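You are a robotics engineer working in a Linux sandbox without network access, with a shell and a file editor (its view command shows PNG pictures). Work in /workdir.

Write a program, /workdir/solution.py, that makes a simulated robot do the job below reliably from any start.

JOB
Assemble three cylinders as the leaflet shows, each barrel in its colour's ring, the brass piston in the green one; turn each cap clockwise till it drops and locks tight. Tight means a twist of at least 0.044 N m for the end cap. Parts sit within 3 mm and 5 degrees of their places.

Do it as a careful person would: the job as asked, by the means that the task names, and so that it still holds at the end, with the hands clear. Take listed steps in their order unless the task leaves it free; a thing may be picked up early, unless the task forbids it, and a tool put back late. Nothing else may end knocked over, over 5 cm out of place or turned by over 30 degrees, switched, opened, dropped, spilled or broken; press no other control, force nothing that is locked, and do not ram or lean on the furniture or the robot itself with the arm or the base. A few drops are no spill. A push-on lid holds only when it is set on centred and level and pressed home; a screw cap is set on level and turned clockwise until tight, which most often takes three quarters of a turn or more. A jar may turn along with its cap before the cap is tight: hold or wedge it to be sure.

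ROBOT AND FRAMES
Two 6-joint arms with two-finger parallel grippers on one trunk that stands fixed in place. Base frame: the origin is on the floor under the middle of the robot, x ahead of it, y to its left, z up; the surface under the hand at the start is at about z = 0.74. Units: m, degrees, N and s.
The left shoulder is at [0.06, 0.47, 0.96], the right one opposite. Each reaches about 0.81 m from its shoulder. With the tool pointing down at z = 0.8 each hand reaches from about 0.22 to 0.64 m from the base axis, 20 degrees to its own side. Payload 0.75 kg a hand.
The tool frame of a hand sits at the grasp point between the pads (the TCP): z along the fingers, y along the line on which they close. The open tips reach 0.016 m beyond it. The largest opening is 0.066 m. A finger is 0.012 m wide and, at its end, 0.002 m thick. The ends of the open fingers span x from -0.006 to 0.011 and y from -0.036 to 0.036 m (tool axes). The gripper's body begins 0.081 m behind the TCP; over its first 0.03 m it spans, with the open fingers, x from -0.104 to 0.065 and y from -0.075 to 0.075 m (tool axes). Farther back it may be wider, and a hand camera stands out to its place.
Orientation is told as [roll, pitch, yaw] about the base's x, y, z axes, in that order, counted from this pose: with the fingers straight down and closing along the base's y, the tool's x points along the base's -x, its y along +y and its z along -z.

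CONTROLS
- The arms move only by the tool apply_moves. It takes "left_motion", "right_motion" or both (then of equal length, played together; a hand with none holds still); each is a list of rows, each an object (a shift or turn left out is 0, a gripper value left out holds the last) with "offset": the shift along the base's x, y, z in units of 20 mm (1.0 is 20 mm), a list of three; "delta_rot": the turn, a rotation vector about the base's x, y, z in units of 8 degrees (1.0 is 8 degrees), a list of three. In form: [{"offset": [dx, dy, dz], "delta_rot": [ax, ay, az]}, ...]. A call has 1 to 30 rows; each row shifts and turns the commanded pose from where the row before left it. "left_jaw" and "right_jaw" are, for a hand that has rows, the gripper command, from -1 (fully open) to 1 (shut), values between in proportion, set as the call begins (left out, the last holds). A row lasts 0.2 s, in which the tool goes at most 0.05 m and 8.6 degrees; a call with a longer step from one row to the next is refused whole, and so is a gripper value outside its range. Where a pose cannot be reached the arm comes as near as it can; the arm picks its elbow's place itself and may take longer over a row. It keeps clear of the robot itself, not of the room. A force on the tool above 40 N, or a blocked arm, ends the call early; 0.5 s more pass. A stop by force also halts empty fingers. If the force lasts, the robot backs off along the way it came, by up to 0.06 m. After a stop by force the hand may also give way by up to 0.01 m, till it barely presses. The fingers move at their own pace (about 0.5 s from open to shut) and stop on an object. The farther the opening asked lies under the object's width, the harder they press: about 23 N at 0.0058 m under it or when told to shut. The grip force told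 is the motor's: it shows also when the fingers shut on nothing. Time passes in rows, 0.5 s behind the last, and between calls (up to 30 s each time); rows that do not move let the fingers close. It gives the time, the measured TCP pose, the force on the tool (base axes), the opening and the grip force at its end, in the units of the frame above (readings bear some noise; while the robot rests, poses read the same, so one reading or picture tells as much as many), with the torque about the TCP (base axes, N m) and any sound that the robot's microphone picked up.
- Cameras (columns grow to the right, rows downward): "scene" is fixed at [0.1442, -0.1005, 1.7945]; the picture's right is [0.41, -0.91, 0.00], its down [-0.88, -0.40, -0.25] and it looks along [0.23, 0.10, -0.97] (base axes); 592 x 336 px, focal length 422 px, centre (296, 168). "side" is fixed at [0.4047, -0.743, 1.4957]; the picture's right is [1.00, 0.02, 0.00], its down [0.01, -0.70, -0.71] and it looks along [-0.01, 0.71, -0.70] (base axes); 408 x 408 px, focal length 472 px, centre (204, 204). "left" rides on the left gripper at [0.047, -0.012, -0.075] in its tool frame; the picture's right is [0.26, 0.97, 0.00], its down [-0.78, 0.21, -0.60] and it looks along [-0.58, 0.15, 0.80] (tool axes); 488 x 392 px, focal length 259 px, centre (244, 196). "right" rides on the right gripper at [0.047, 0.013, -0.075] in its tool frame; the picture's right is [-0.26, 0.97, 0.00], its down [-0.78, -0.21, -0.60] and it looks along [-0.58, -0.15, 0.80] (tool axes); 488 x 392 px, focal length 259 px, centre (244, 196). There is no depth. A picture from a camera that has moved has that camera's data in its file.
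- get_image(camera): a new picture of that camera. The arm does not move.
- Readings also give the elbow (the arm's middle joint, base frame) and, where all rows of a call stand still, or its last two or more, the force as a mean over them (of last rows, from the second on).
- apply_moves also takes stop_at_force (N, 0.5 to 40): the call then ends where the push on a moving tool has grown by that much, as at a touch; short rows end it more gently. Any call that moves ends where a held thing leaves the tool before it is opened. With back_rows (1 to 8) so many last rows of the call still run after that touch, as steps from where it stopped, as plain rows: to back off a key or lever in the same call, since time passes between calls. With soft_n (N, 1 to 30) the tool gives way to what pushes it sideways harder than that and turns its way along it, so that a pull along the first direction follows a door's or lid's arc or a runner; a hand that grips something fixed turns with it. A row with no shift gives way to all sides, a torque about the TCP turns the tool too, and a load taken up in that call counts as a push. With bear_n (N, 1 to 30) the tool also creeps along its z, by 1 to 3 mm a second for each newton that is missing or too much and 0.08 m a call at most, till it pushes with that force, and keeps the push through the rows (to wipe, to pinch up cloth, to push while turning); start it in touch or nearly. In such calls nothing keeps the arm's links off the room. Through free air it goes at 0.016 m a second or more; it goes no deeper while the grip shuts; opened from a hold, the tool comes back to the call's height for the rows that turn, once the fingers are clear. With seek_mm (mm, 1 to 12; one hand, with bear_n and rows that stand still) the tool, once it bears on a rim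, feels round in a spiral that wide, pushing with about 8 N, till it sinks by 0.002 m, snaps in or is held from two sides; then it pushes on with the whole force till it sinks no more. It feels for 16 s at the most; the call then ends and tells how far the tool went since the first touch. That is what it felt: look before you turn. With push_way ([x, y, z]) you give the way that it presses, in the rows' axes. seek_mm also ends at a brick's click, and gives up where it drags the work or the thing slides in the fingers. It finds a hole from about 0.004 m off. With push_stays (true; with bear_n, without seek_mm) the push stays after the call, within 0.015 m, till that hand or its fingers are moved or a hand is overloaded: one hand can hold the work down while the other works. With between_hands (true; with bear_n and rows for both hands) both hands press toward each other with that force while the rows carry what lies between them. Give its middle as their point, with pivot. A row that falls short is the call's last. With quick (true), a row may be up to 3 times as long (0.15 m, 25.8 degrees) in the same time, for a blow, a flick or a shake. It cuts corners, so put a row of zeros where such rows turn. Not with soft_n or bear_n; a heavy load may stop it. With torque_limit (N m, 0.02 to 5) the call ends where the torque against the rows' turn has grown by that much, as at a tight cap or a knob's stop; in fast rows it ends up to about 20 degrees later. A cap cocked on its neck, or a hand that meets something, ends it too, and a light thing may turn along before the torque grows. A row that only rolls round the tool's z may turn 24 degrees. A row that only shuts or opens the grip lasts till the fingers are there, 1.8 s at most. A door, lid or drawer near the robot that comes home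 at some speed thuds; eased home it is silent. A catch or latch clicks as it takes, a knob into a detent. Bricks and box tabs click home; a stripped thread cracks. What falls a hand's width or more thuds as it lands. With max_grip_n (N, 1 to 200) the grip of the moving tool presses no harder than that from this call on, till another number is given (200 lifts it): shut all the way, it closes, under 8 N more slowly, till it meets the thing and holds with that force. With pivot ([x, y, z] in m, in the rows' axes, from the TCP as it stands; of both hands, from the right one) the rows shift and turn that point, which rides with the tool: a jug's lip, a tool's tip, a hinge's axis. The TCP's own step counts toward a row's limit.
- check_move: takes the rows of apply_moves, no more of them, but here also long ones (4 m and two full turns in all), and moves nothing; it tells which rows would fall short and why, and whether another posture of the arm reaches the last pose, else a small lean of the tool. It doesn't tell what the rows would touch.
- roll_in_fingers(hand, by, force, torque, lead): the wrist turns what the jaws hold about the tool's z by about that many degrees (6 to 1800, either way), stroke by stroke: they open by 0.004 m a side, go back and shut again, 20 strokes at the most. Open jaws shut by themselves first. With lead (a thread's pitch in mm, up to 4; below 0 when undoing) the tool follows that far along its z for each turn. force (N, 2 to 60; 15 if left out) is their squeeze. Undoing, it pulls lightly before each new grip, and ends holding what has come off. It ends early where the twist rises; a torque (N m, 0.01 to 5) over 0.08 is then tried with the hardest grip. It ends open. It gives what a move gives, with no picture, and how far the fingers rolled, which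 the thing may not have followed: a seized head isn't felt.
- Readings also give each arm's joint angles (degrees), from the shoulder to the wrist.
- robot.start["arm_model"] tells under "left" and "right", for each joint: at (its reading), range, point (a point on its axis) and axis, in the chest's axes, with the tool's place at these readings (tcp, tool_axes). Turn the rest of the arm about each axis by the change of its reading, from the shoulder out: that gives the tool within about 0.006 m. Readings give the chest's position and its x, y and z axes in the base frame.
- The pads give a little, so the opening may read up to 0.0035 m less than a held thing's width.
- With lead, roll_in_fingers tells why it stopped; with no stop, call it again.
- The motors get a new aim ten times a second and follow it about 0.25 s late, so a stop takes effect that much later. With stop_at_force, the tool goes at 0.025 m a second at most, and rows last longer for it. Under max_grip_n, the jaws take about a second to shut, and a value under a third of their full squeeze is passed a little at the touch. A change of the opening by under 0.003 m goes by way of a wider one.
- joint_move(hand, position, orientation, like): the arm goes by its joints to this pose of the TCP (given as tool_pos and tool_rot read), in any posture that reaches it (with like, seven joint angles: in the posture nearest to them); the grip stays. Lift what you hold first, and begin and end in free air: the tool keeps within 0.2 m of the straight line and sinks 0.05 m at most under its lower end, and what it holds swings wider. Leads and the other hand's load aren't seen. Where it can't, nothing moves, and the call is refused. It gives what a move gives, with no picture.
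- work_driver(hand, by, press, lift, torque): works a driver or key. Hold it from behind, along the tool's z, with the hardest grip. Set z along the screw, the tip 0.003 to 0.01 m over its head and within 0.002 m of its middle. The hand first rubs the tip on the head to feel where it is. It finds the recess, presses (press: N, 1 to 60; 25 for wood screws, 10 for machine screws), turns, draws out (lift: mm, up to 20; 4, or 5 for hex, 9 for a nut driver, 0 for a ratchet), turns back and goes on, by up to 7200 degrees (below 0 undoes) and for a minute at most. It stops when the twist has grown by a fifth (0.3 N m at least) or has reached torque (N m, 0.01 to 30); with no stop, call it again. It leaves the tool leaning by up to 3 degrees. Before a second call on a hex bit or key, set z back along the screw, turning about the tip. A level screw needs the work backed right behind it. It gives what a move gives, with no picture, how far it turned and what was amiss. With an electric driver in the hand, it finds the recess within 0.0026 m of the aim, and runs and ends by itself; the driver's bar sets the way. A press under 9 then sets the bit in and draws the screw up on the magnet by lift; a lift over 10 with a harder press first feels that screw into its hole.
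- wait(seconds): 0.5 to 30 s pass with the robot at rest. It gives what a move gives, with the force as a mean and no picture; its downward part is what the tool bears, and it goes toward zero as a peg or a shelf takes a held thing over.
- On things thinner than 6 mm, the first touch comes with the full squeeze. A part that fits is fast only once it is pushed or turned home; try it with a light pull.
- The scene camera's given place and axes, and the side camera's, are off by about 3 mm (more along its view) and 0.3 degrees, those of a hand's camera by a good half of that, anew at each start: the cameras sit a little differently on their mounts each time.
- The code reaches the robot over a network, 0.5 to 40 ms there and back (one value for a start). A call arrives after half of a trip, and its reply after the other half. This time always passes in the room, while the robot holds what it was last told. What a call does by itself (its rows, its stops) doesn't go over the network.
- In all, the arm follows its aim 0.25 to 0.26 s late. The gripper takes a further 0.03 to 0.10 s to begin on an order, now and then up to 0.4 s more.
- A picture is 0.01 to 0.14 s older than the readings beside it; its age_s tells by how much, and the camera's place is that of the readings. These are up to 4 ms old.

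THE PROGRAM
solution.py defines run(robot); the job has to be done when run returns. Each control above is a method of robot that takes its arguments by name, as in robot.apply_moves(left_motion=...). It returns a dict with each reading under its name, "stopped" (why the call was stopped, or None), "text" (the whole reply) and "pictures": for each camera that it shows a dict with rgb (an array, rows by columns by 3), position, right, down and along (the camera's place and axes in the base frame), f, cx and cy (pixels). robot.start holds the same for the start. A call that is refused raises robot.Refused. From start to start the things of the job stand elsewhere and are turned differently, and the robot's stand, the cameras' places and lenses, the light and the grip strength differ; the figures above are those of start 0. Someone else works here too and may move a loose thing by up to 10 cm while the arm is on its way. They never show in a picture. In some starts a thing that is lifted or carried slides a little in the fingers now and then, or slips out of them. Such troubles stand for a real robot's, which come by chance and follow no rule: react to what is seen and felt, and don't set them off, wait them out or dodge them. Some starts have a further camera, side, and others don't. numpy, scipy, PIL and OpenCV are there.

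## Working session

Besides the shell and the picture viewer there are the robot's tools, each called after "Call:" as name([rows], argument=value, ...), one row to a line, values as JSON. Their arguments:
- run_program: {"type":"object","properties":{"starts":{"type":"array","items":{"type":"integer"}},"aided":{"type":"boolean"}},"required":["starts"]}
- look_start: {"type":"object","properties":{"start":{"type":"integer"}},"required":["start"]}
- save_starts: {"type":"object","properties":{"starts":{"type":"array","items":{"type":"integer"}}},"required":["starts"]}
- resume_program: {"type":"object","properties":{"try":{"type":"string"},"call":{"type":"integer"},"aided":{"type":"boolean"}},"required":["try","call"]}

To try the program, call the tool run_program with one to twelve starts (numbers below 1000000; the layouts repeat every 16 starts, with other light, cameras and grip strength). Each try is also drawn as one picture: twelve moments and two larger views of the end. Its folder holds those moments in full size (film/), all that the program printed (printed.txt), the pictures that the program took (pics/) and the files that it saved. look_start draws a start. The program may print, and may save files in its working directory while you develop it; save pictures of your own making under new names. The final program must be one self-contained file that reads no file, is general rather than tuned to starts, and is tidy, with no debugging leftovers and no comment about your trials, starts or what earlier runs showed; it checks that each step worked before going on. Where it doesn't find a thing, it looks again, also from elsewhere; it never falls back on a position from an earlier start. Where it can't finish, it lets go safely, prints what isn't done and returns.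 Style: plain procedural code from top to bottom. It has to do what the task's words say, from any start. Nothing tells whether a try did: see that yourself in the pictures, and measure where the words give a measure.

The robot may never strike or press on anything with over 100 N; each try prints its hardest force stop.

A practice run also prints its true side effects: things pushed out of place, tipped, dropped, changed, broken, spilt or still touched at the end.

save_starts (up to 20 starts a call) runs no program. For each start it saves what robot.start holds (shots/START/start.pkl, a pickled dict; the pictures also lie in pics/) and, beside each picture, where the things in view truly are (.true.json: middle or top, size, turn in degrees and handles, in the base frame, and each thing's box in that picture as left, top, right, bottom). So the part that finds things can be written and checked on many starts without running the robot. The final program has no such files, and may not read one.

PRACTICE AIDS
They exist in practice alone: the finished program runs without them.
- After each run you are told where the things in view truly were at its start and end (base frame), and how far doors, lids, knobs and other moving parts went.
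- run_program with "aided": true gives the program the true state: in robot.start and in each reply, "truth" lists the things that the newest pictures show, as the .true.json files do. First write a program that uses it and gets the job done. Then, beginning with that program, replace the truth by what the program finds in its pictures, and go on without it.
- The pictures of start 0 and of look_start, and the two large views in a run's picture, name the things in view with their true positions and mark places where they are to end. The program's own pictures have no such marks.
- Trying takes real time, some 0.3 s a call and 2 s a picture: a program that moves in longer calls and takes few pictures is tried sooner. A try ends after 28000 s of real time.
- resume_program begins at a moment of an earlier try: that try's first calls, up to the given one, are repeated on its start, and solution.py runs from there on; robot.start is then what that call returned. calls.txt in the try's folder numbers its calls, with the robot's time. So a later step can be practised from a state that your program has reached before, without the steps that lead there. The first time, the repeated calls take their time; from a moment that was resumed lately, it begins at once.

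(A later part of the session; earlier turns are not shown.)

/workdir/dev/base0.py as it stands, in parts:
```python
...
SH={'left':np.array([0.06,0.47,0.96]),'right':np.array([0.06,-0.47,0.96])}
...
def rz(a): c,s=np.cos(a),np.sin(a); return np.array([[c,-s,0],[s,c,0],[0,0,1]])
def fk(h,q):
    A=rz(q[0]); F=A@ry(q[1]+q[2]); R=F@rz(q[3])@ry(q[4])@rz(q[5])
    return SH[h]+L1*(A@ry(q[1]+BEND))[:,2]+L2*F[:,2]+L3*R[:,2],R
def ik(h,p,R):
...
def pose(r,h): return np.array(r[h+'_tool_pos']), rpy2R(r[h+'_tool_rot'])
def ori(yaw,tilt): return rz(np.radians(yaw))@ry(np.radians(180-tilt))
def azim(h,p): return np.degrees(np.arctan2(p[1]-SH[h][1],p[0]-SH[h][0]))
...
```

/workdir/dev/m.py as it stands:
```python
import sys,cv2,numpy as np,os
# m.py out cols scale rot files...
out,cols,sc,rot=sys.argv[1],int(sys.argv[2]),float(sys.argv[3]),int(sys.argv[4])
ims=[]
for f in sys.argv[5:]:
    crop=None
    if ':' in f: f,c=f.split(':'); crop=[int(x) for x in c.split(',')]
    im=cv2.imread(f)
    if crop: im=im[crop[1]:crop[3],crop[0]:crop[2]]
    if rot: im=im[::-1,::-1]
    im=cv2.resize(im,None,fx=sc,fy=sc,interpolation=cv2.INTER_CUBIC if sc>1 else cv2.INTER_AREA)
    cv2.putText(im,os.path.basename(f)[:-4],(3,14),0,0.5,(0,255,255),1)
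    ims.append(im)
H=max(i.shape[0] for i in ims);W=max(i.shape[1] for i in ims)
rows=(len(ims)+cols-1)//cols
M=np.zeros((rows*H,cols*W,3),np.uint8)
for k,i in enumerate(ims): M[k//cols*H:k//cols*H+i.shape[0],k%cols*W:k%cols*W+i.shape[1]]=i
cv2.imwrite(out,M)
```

View /workdir/v/a.png

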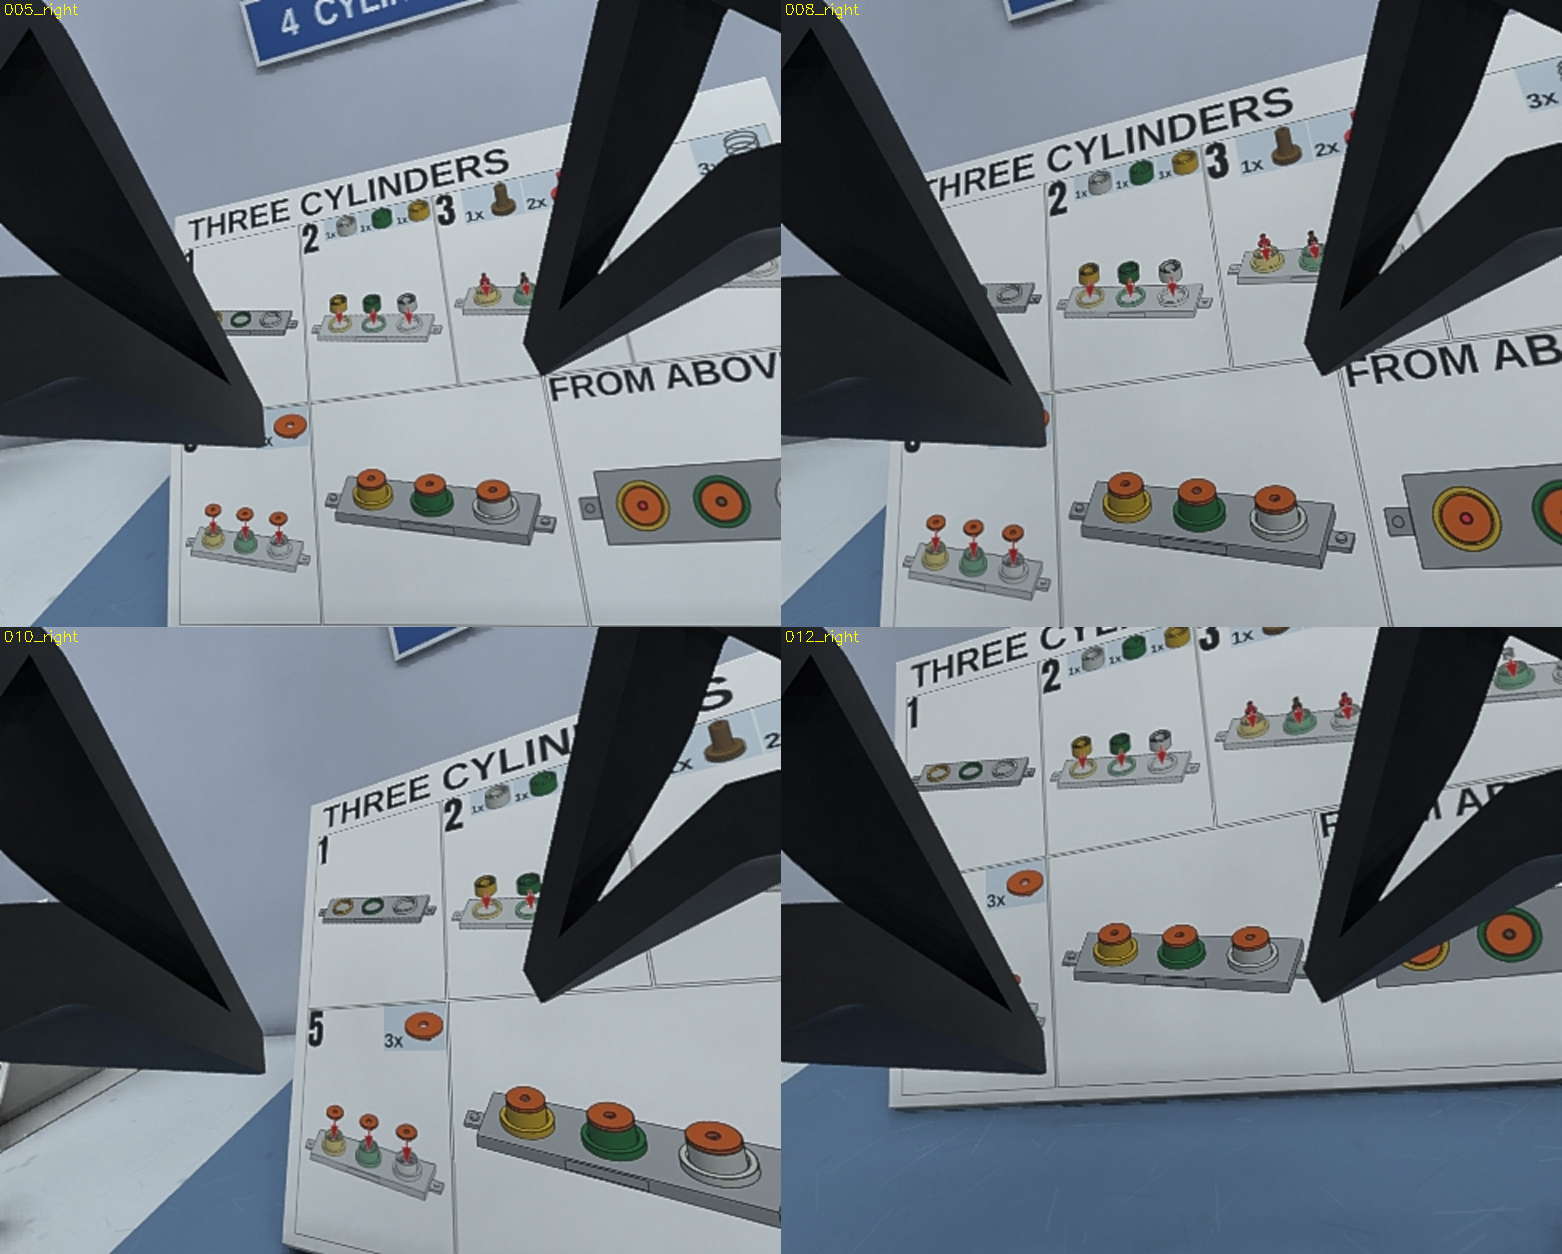

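View /workdir/v/b.png

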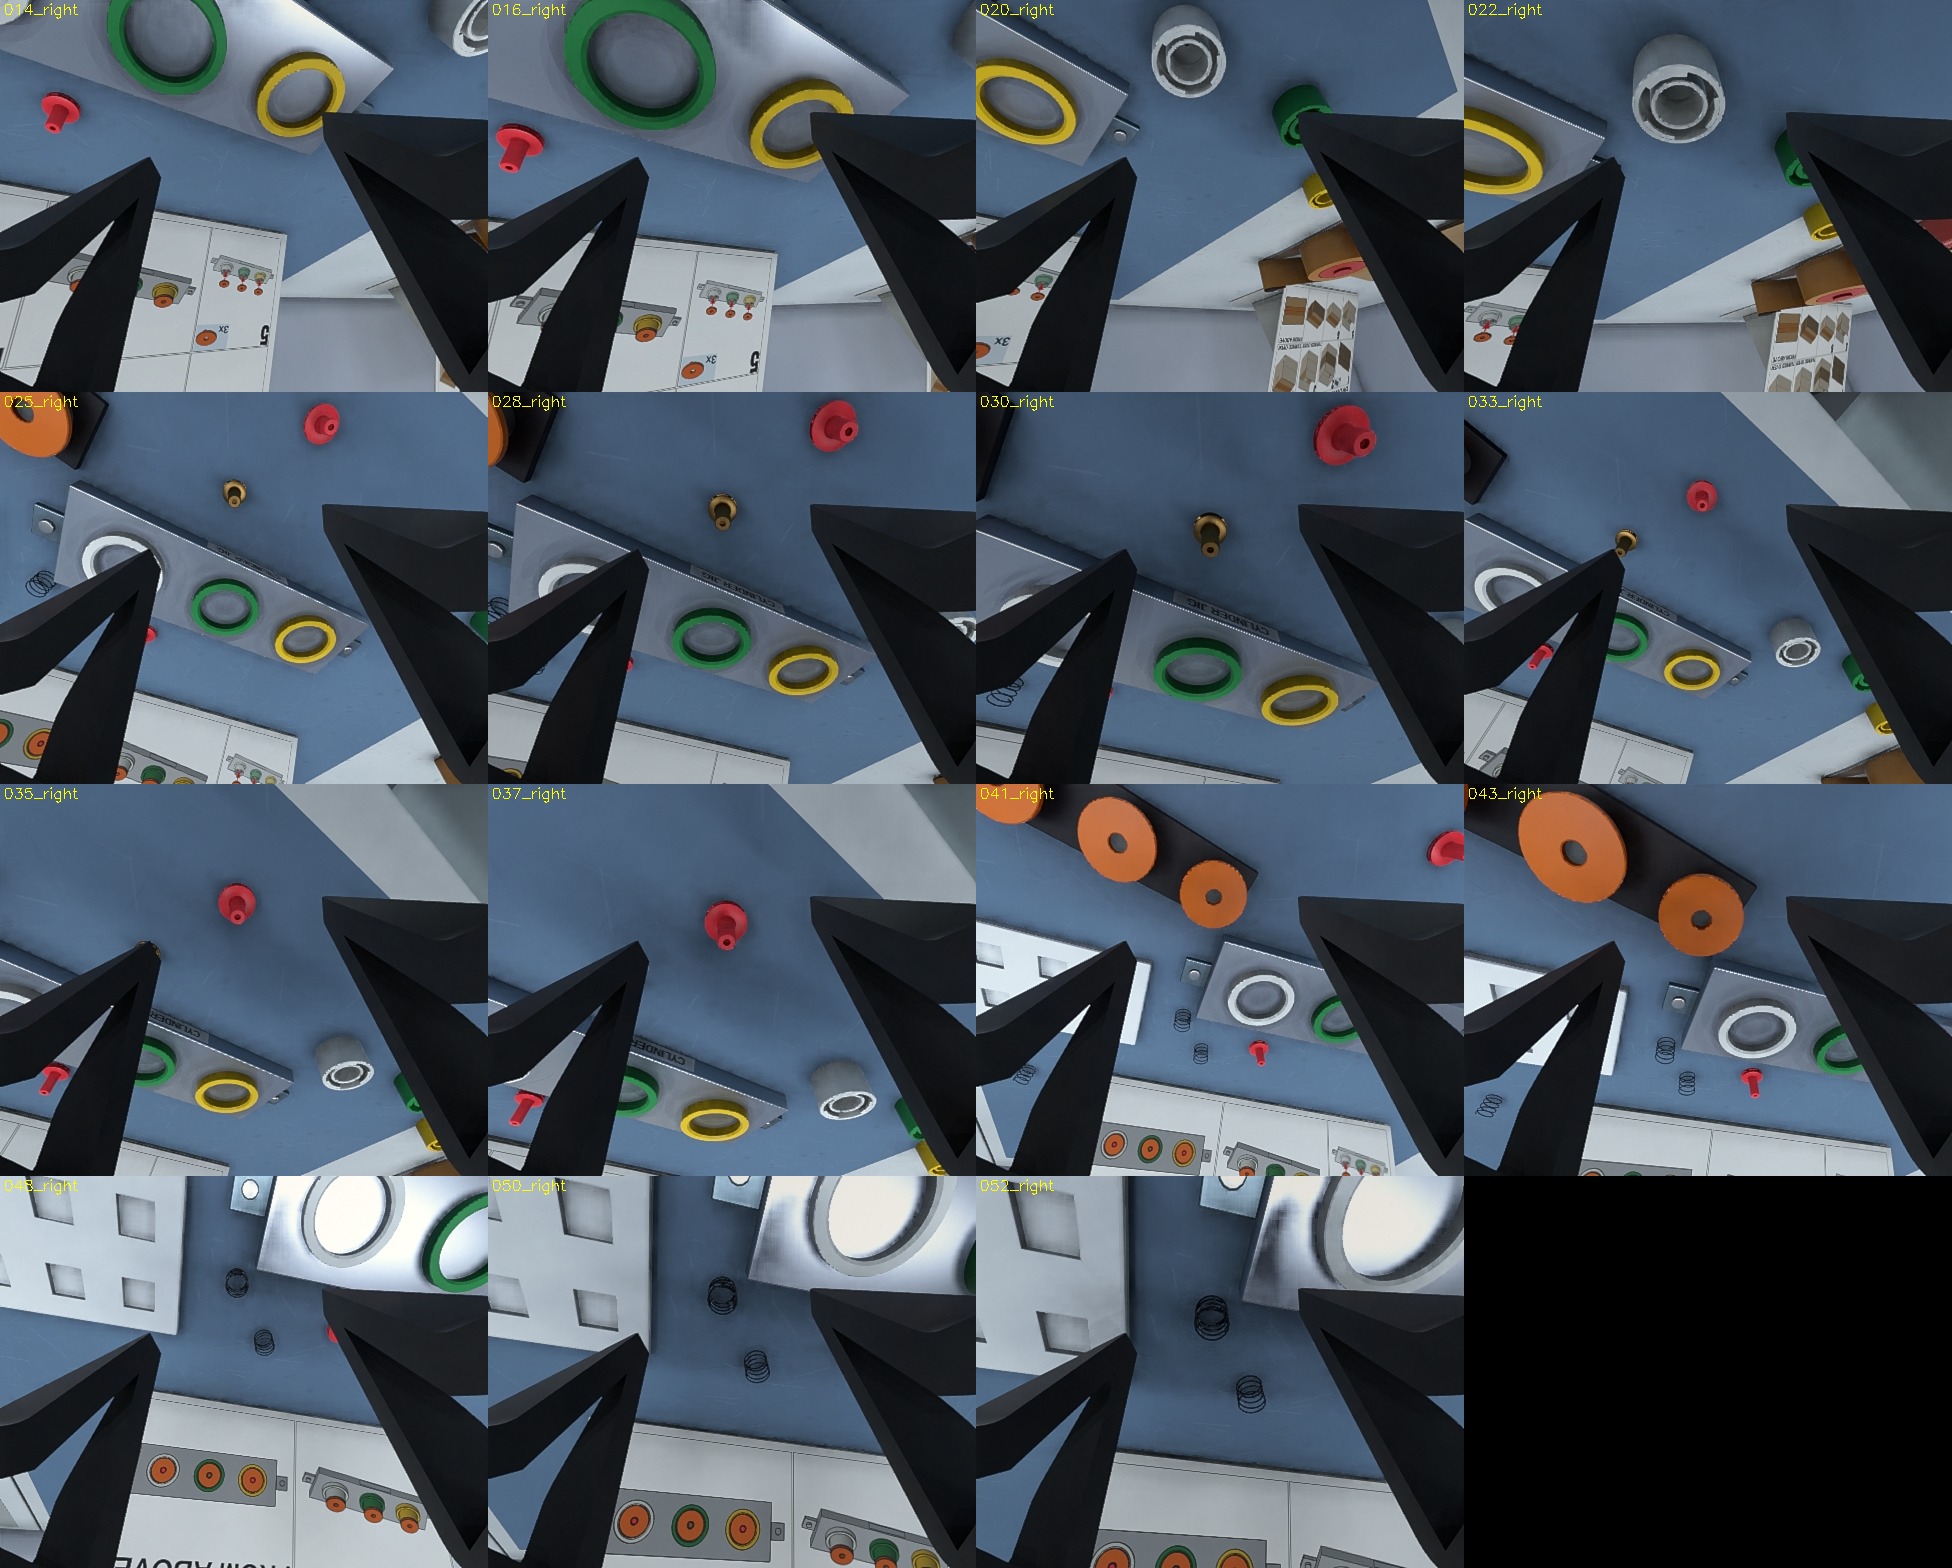

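```bash
cd /workdir; P=runs/003_start0/pics; python3 dev/m.py v/a.png 3 4.5 0 $P/020_right.png:150,0,280,130 $P/022_right.png:150,25,280,155 $P/030_right.png:160,80,290,210 $P/037_right.png:175,80,305,210 $P/052_right.png:170,80,300,210 $P/043_right.png:175,70,305,200;  python3 dev/m.py v/b.png 3 4 0 $P/044_side.png:120,150,280,370 $P/045_scene.png:320,110,480,290 $P/010_right.png:180,110,260,190
```

```text
(no output)
```

View /workdir/v/a.png

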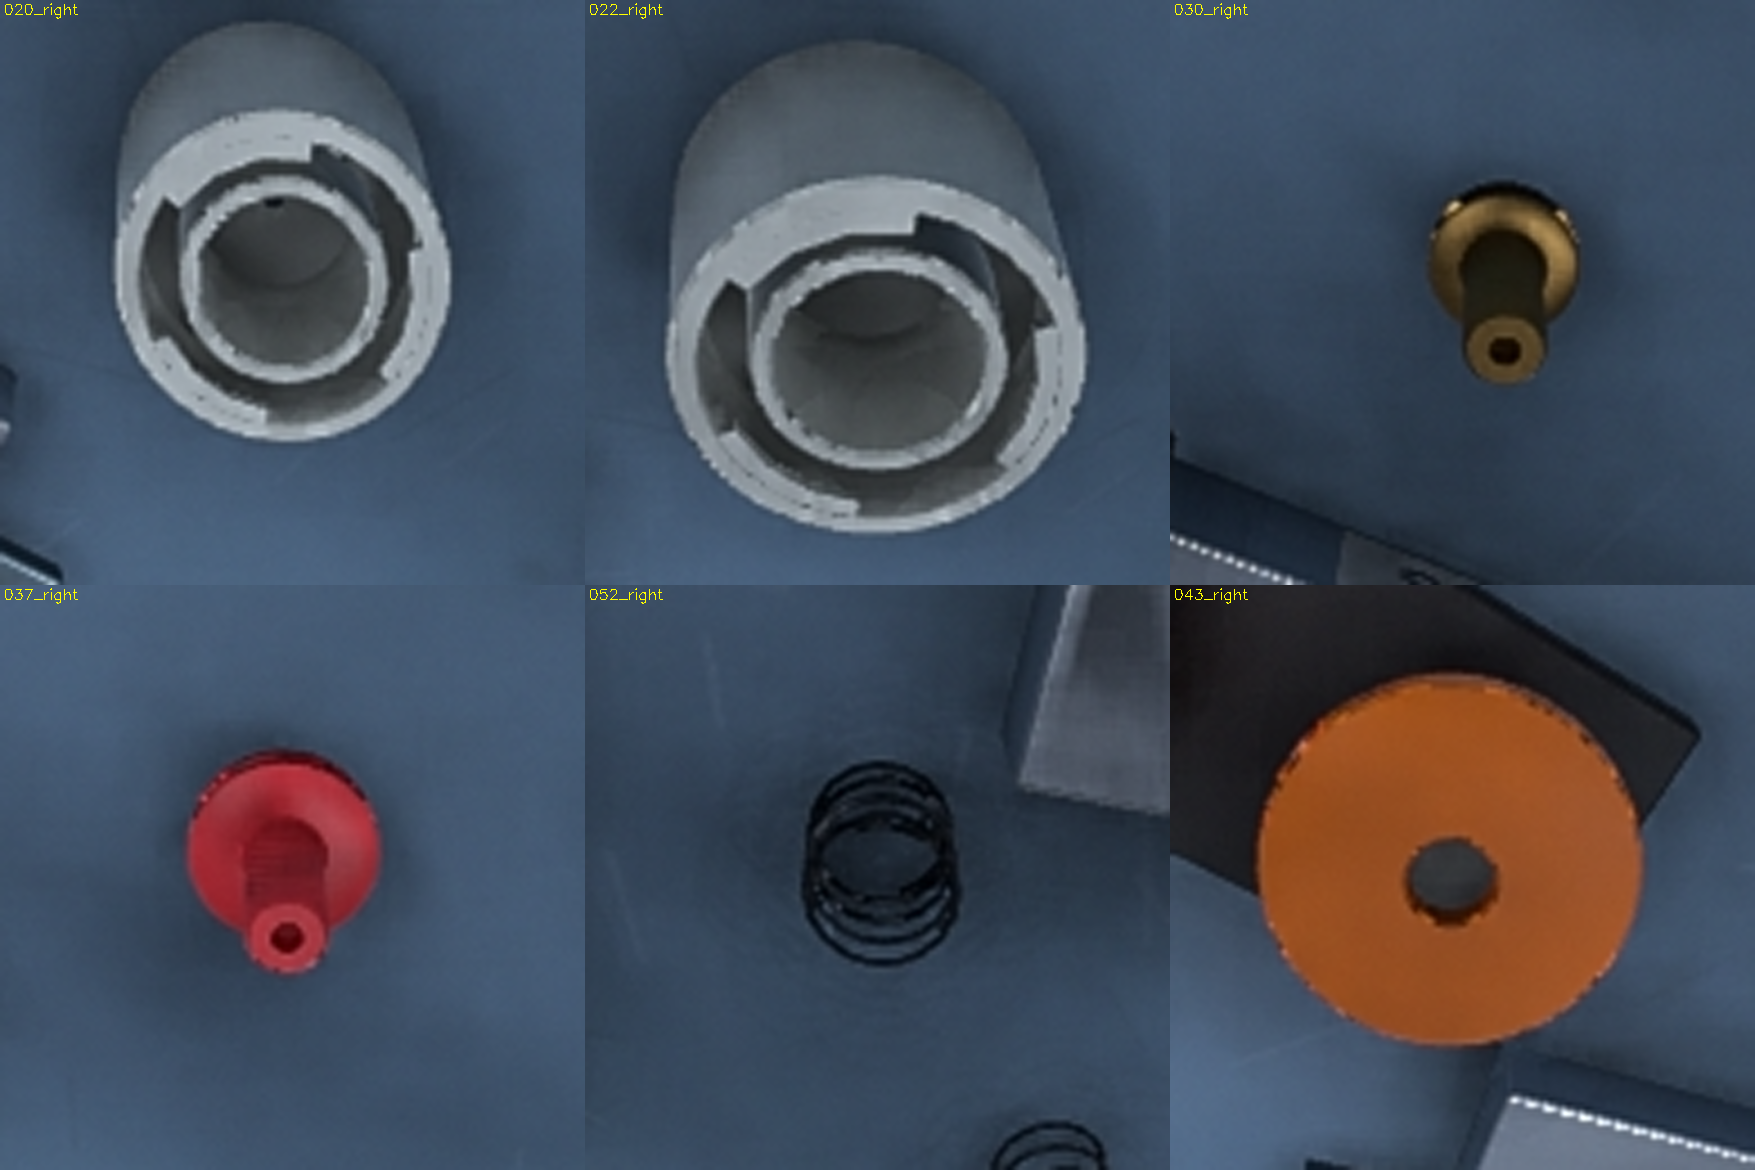

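View /workdir/v/b.png

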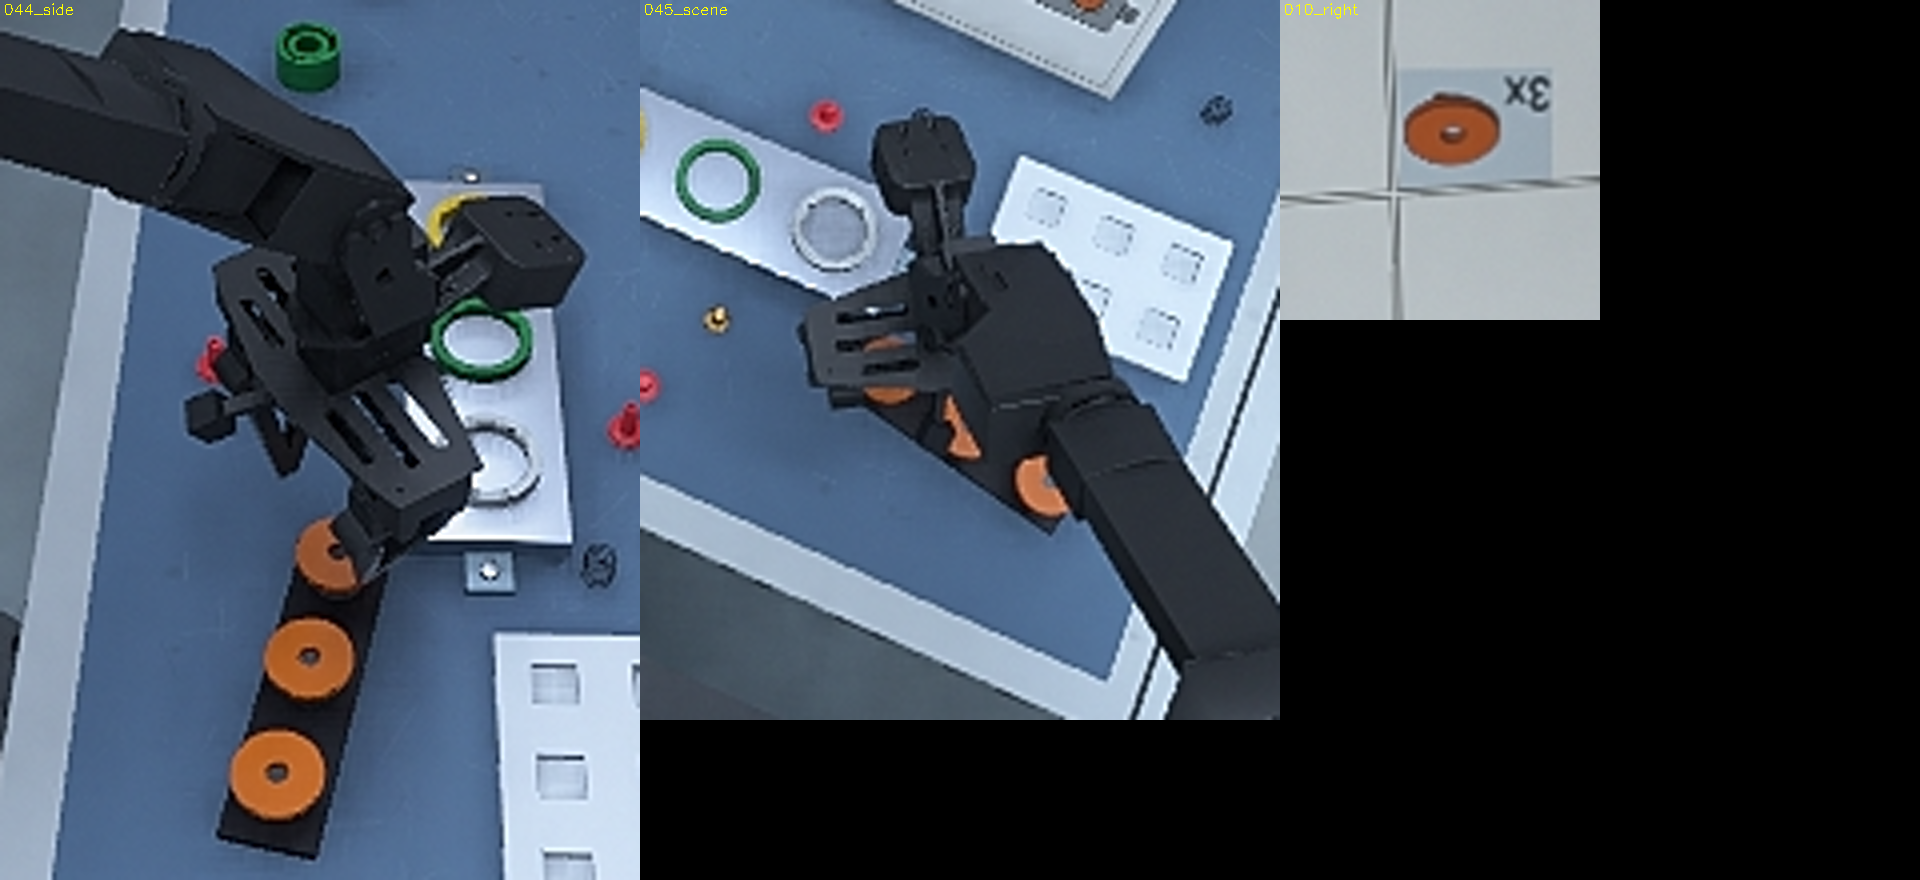

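```bash
cd /workdir; cat > dev/rect.py <<'E'
import pickle,cv2,numpy as np,json,sys
def proj(c,P):
    d=np.asarray(P)-c['position']; z=d@c['along']
    return np.stack([c['cx']+c['f']*(d@c['right'])/z,c['cy']+c['f']*(d@c['down'])/z],-1)
def top(c,z=0.75,res=0.002):
    X,Y=np.meshgrid(np.arange(0.85,0.1,-res),np.arange(0.48,-0.5,-res),indexing='ij')
    uv=proj(c,np.stack([X,Y,np.full_like(X,z)],-1)).astype(np.float32)-0.5
    return cv2.remap(c['rgb'][:,:,::-1].copy(),uv[...,0],uv[...,1],cv2.INTER_CUBIC)
if __name__=='__main__':
  for cam in ('scene','side'):
    ims=[]
    for s in range(16):
        d=pickle.load(open(f'shots/{s}/start.pkl','rb'))
        im=top(d['pictures'][cam])
        for x in np.arange(0.2,0.85,0.1):
            for y in np.arange(-0.4,0.45,0.1): cv2.circle(im,(int((0.48-y)/0.002),int((0.85-x)/0.002)),1,(255,0,255),-1)
        cv2.putText(im,str(s),(5,25),0,0.8,(0,255,255),2)
        ims.append(im)
    cv2.imwrite(f'v/top_{cam}.png',np.vstack([np.hstack(ims[4*i:4*i+4]) for i in range(4)]))
E
python3 dev/rect.py; grep -ho '"name": "leaflet[^}]*}' shots/*/pics/*.true.json | sed 's/, "box.*//' | sort | uniq;  grep -ho '"name": "small parts tray[^}]*}' shots/*/pics/*.true.json | sed 's/, "box.*//' | sort | uniq | head -4
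```

```text
"name": "leaflet", "centre": [0.649, -0.101, 0.873], "size": [0.42, 0.193, 0.265], "yaw": -107.0, "tilt": 0, "foot_top_z": [0.74, 1.005]
"name": "leaflet", "centre": [0.667, -0.011, 0.873], "size": [0.42, 0.193, 0.265], "yaw": -94.0, "tilt": 0, "foot_top_z": [0.74, 1.005]
"name": "leaflet", "centre": [0.706, -0.033, 0.873], "size": [0.42, 0.193, 0.265], "yaw": -92.0, "tilt": 0, "foot_top_z": [0.74, 1.005]
"name": "leaflet", "centre": [0.73, 0.042, 0.873], "size": [0.42, 0.193, 0.265], "yaw": -87.0, "tilt": 0, "foot_top_z": [0.74, 1.005]
"name": "leaflet", "centre": [0.767, 0.118, 0.873], "size": [0.42, 0.193, 0.265], "yaw": -87.0, "tilt": 0, "foot_top_z": [0.74, 1.005]
"name": "small parts tray", "centre": [0.42, -0.375, 0.744], "size": [0.146, 0.1, 0.008], "yaw": -90.0, "tilt": 0, "foot_top_z": [0.74, 0.748]
"name": "small parts tray", "centre": [0.42, -0.375, 0.744], "size": [0.146, 0.1, 0.008], "yaw": -90.0, "tilt": 0, "foot_top_z": [0.74, 0.748]}
"name": "small parts tray", "centre": [0.47, -0.225, 0.744], "size": [0.146, 0.1, 0.008], "yaw": -90.0, "tilt": 0, "foot_top_z": [0.74, 0.748]
"name": "small parts tray", "centre": [0.47, -0.225, 0.744], "size": [0.146, 0.1, 0.008], "yaw": -90.0, "tilt": 0, "foot_top_z": [0.74, 0.748]}
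```

View /workdir/v/top_side.png

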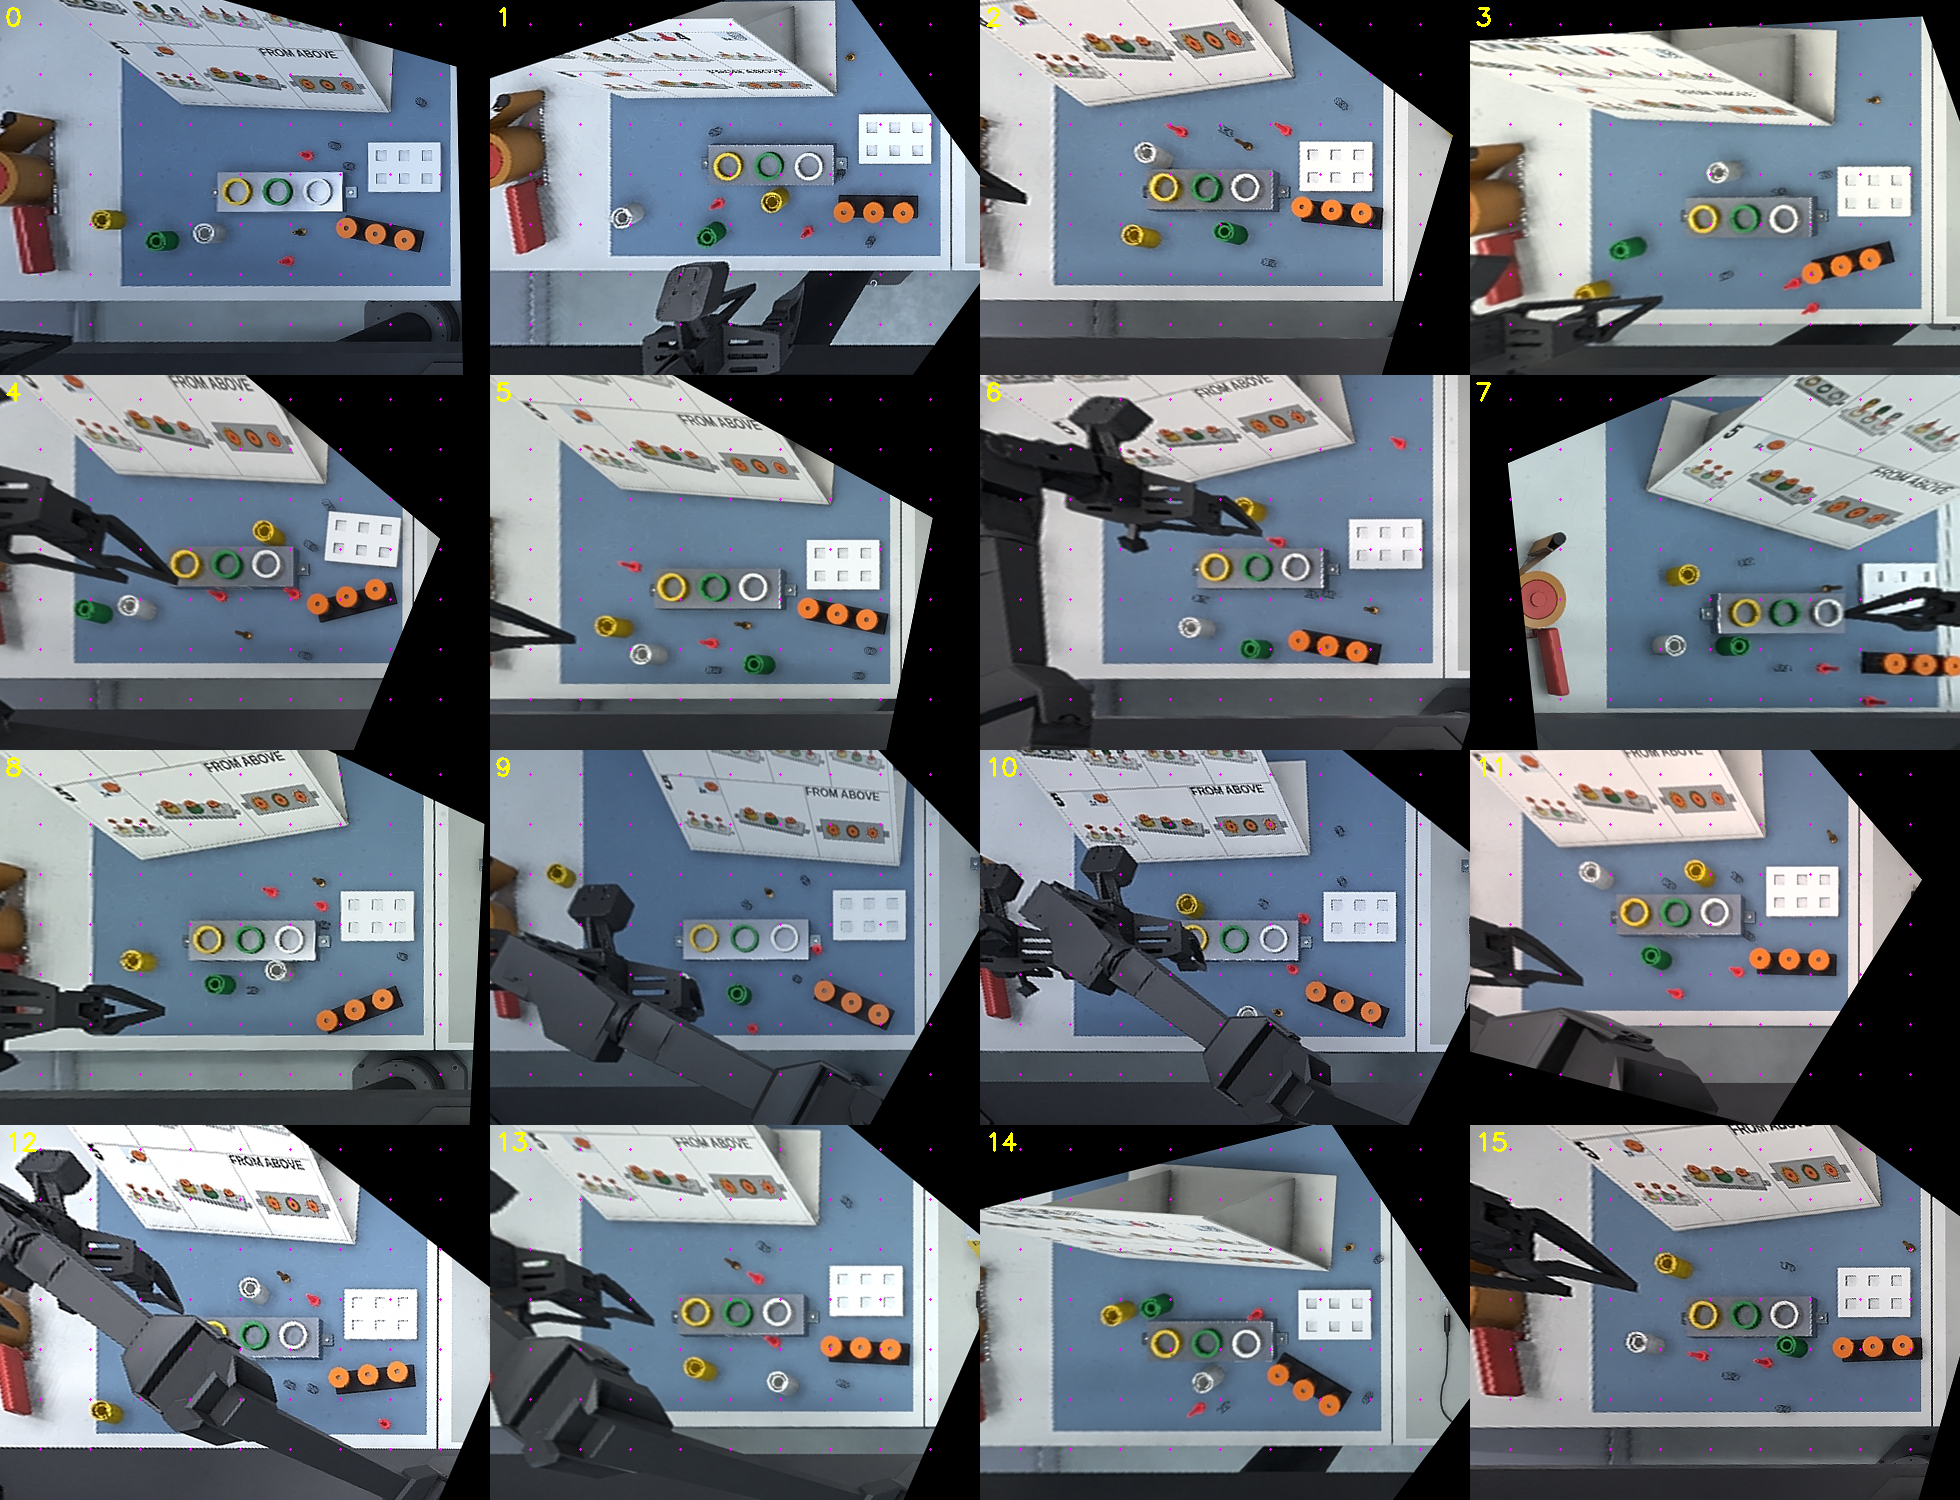

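```bash
cd /workdir; cat >> dev/base0.py <<'E'
JIG={0:(.47,-.075),1:(.52,-.075),2:(.47,.025),3:(.42,-.075),4:(.47,.025),5:(.42,.025),6:(.47,-.075),7:(.37,-.125),8:(.47,-.025),9:(.47,-.025),10:(.47,-.025),11:(.52,.075),12:(.42,-.025),13:(.47,-.025),14:(.42,.025),15:(.47,-.075)}
STAND={0:(.386,-.28),1:(.432,-.29),2:(.424,-.235),3:(.329,-.279),4:(.403,-.223),5:(.366,-.23),6:(.313,-.23),7:(.268,-.388),8:(.332,-.242),9:(.341,-.243),10:(.344,-.251),11:(.424,-.162),12:(.34,-.262),13:(.398,-.279),14:(.332,-.177),15:(.405,-.338)}
def layout(truth):
    c=[t['centre'][:2] for t in truth if t['name']=='cap stand'][0]
    return min(STAND,key=lambda k:np.linalg.norm(np.subtract(STAND[k],c)))
def row(a,b): return {'offset':list((b[0]-a[0])/0.02),'delta_rot':list(Rot.from_matrix(b[1]@a[1].T).as_rotvec(degrees=True)/8)}
def jrows(h,q0,q1):
    for n in range(1,200):
        P=[fk(h,q0+(q1-q0)*i/n) for i in range(n+1)]
        rows=[row(a,b) for a,b in zip(P,P[1:])]
        if all(np.linalg.norm(r['offset'])<2 and np.linalg.norm(r['delta_rot'])<1.05 for r in rows): return rows
def okq(q):
    if q is None: return False
    d=np.degrees(q); return d[2]>28 and -60<d[1]<67 and 12<d[4]<120 and abs(d[3])<120 and abs(d[5])<171
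E
cat dev/base0.py > solution.py; cat >> solution.py <<'E'
def run(robot):
    np.set_printoptions(precision=2,suppress=True,linewidth=200)
    r=robot.start; L=layout(r['truth']); jig=np.array(JIG[L]+(0.76,))
    cmd={h:ik(h,*pose(r,h)) for h in SH}
    log=[]; rng=np.random.default_rng(L)
    def goq(h,q,tag='',**k):
        rows=jrows(h,cmd[h],q)
        for i in range(0,len(rows),30): r=robot.apply_moves(**{h+'_motion':rows[i:i+30]},**k)
        cmd[h]=q
        im=robot.get_image(camera=h)['pictures'][h] if tag=='view' else None
        log.append(dict(h=h,tag=tag,q=q,r={k:v for k,v in r.items() if k not in('text','truth')},im=im))
        if r['stopped']: print(r['stopped'])
        return r
    park={h:ik(h,np.array([0.3,s*0.5,1.0]),ori(0,0)) for h,s in(('left',1),('right',-1))}
    for h in SH: goq(h,park[h])
    fixed={c:robot.get_image(camera=c) for c in ('scene','side')}
    for h in ('right','left'):
        qs=[]
        while len(qs)<36:
            p=jig+[rng.uniform(-.12,.04),rng.uniform(-.15,.15),rng.uniform(.055,.17)]
            flip=rng.random()<0.5
            R=ori(azim(h,p)+rng.uniform(-70,70),rng.uniform(-5,35))@rz(np.pi*flip)
            q=ik(h,p,R)
            if not okq(q): continue
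            s=1 if h=='right' else -1
            c=p+R@[0.047,0.013*s,-0.075]; C=R@np.array([[-.26*s,.97,0],[-.78,-.21*s,-.6],[-.58,-.15*s,.8]]).T
            d=(jig+np.array([[0,-.08,0],[0,0,0],[0,.08,0]])-c)@C; uv=d[:,:2]/d[:,2:]*259+[244,196]
            if (uv[:,0]>40).all() and (uv[:,0]<448).all() and (uv[:,1]>20).all() and (uv[:,1]<300).all() and 180<uv[1,0]<310: qs.append(q)
        qs.sort(key=lambda q:q[5])
        p,R=fk(h,qs[0]); mid=qs[0].copy(); mid[1]-=0.25; goq(h,mid)
        for q in qs: goq(h,q,'view')
        q=min(qs,key=lambda q:abs(q[5])+5*fk(h,q)[0][2]); goq(h,q,'view')
        if h=='right':
            for j in range(6):
                for a in (3,2.5,2,1.5,1,0.5,0,-0.5,-1,-1.5,-3,-2.5,-2,-1.5,-1,-.5,0,.5,1,1.5):
                    d=np.zeros(6); d[j]=np.radians(a); goq(h,q+d,'view' if a in(3,0,-3,-1.5,1.5) and L==0 else 'step%d'%j)
        for jaw in (-0.5,0,0.5,1,-1): goq(h,q,'',**{h+'_jaw':jaw}); goq(h,q,'view')
        mid=q.copy(); mid[1]-=0.25; goq(h,mid)
        goq(h,park[h])
    pickle.dump(dict(log=log,fixed=fixed,L=L,truth=robot.start['truth']),open('log.pkl','wb'))
E
```

```text
(no output)
```

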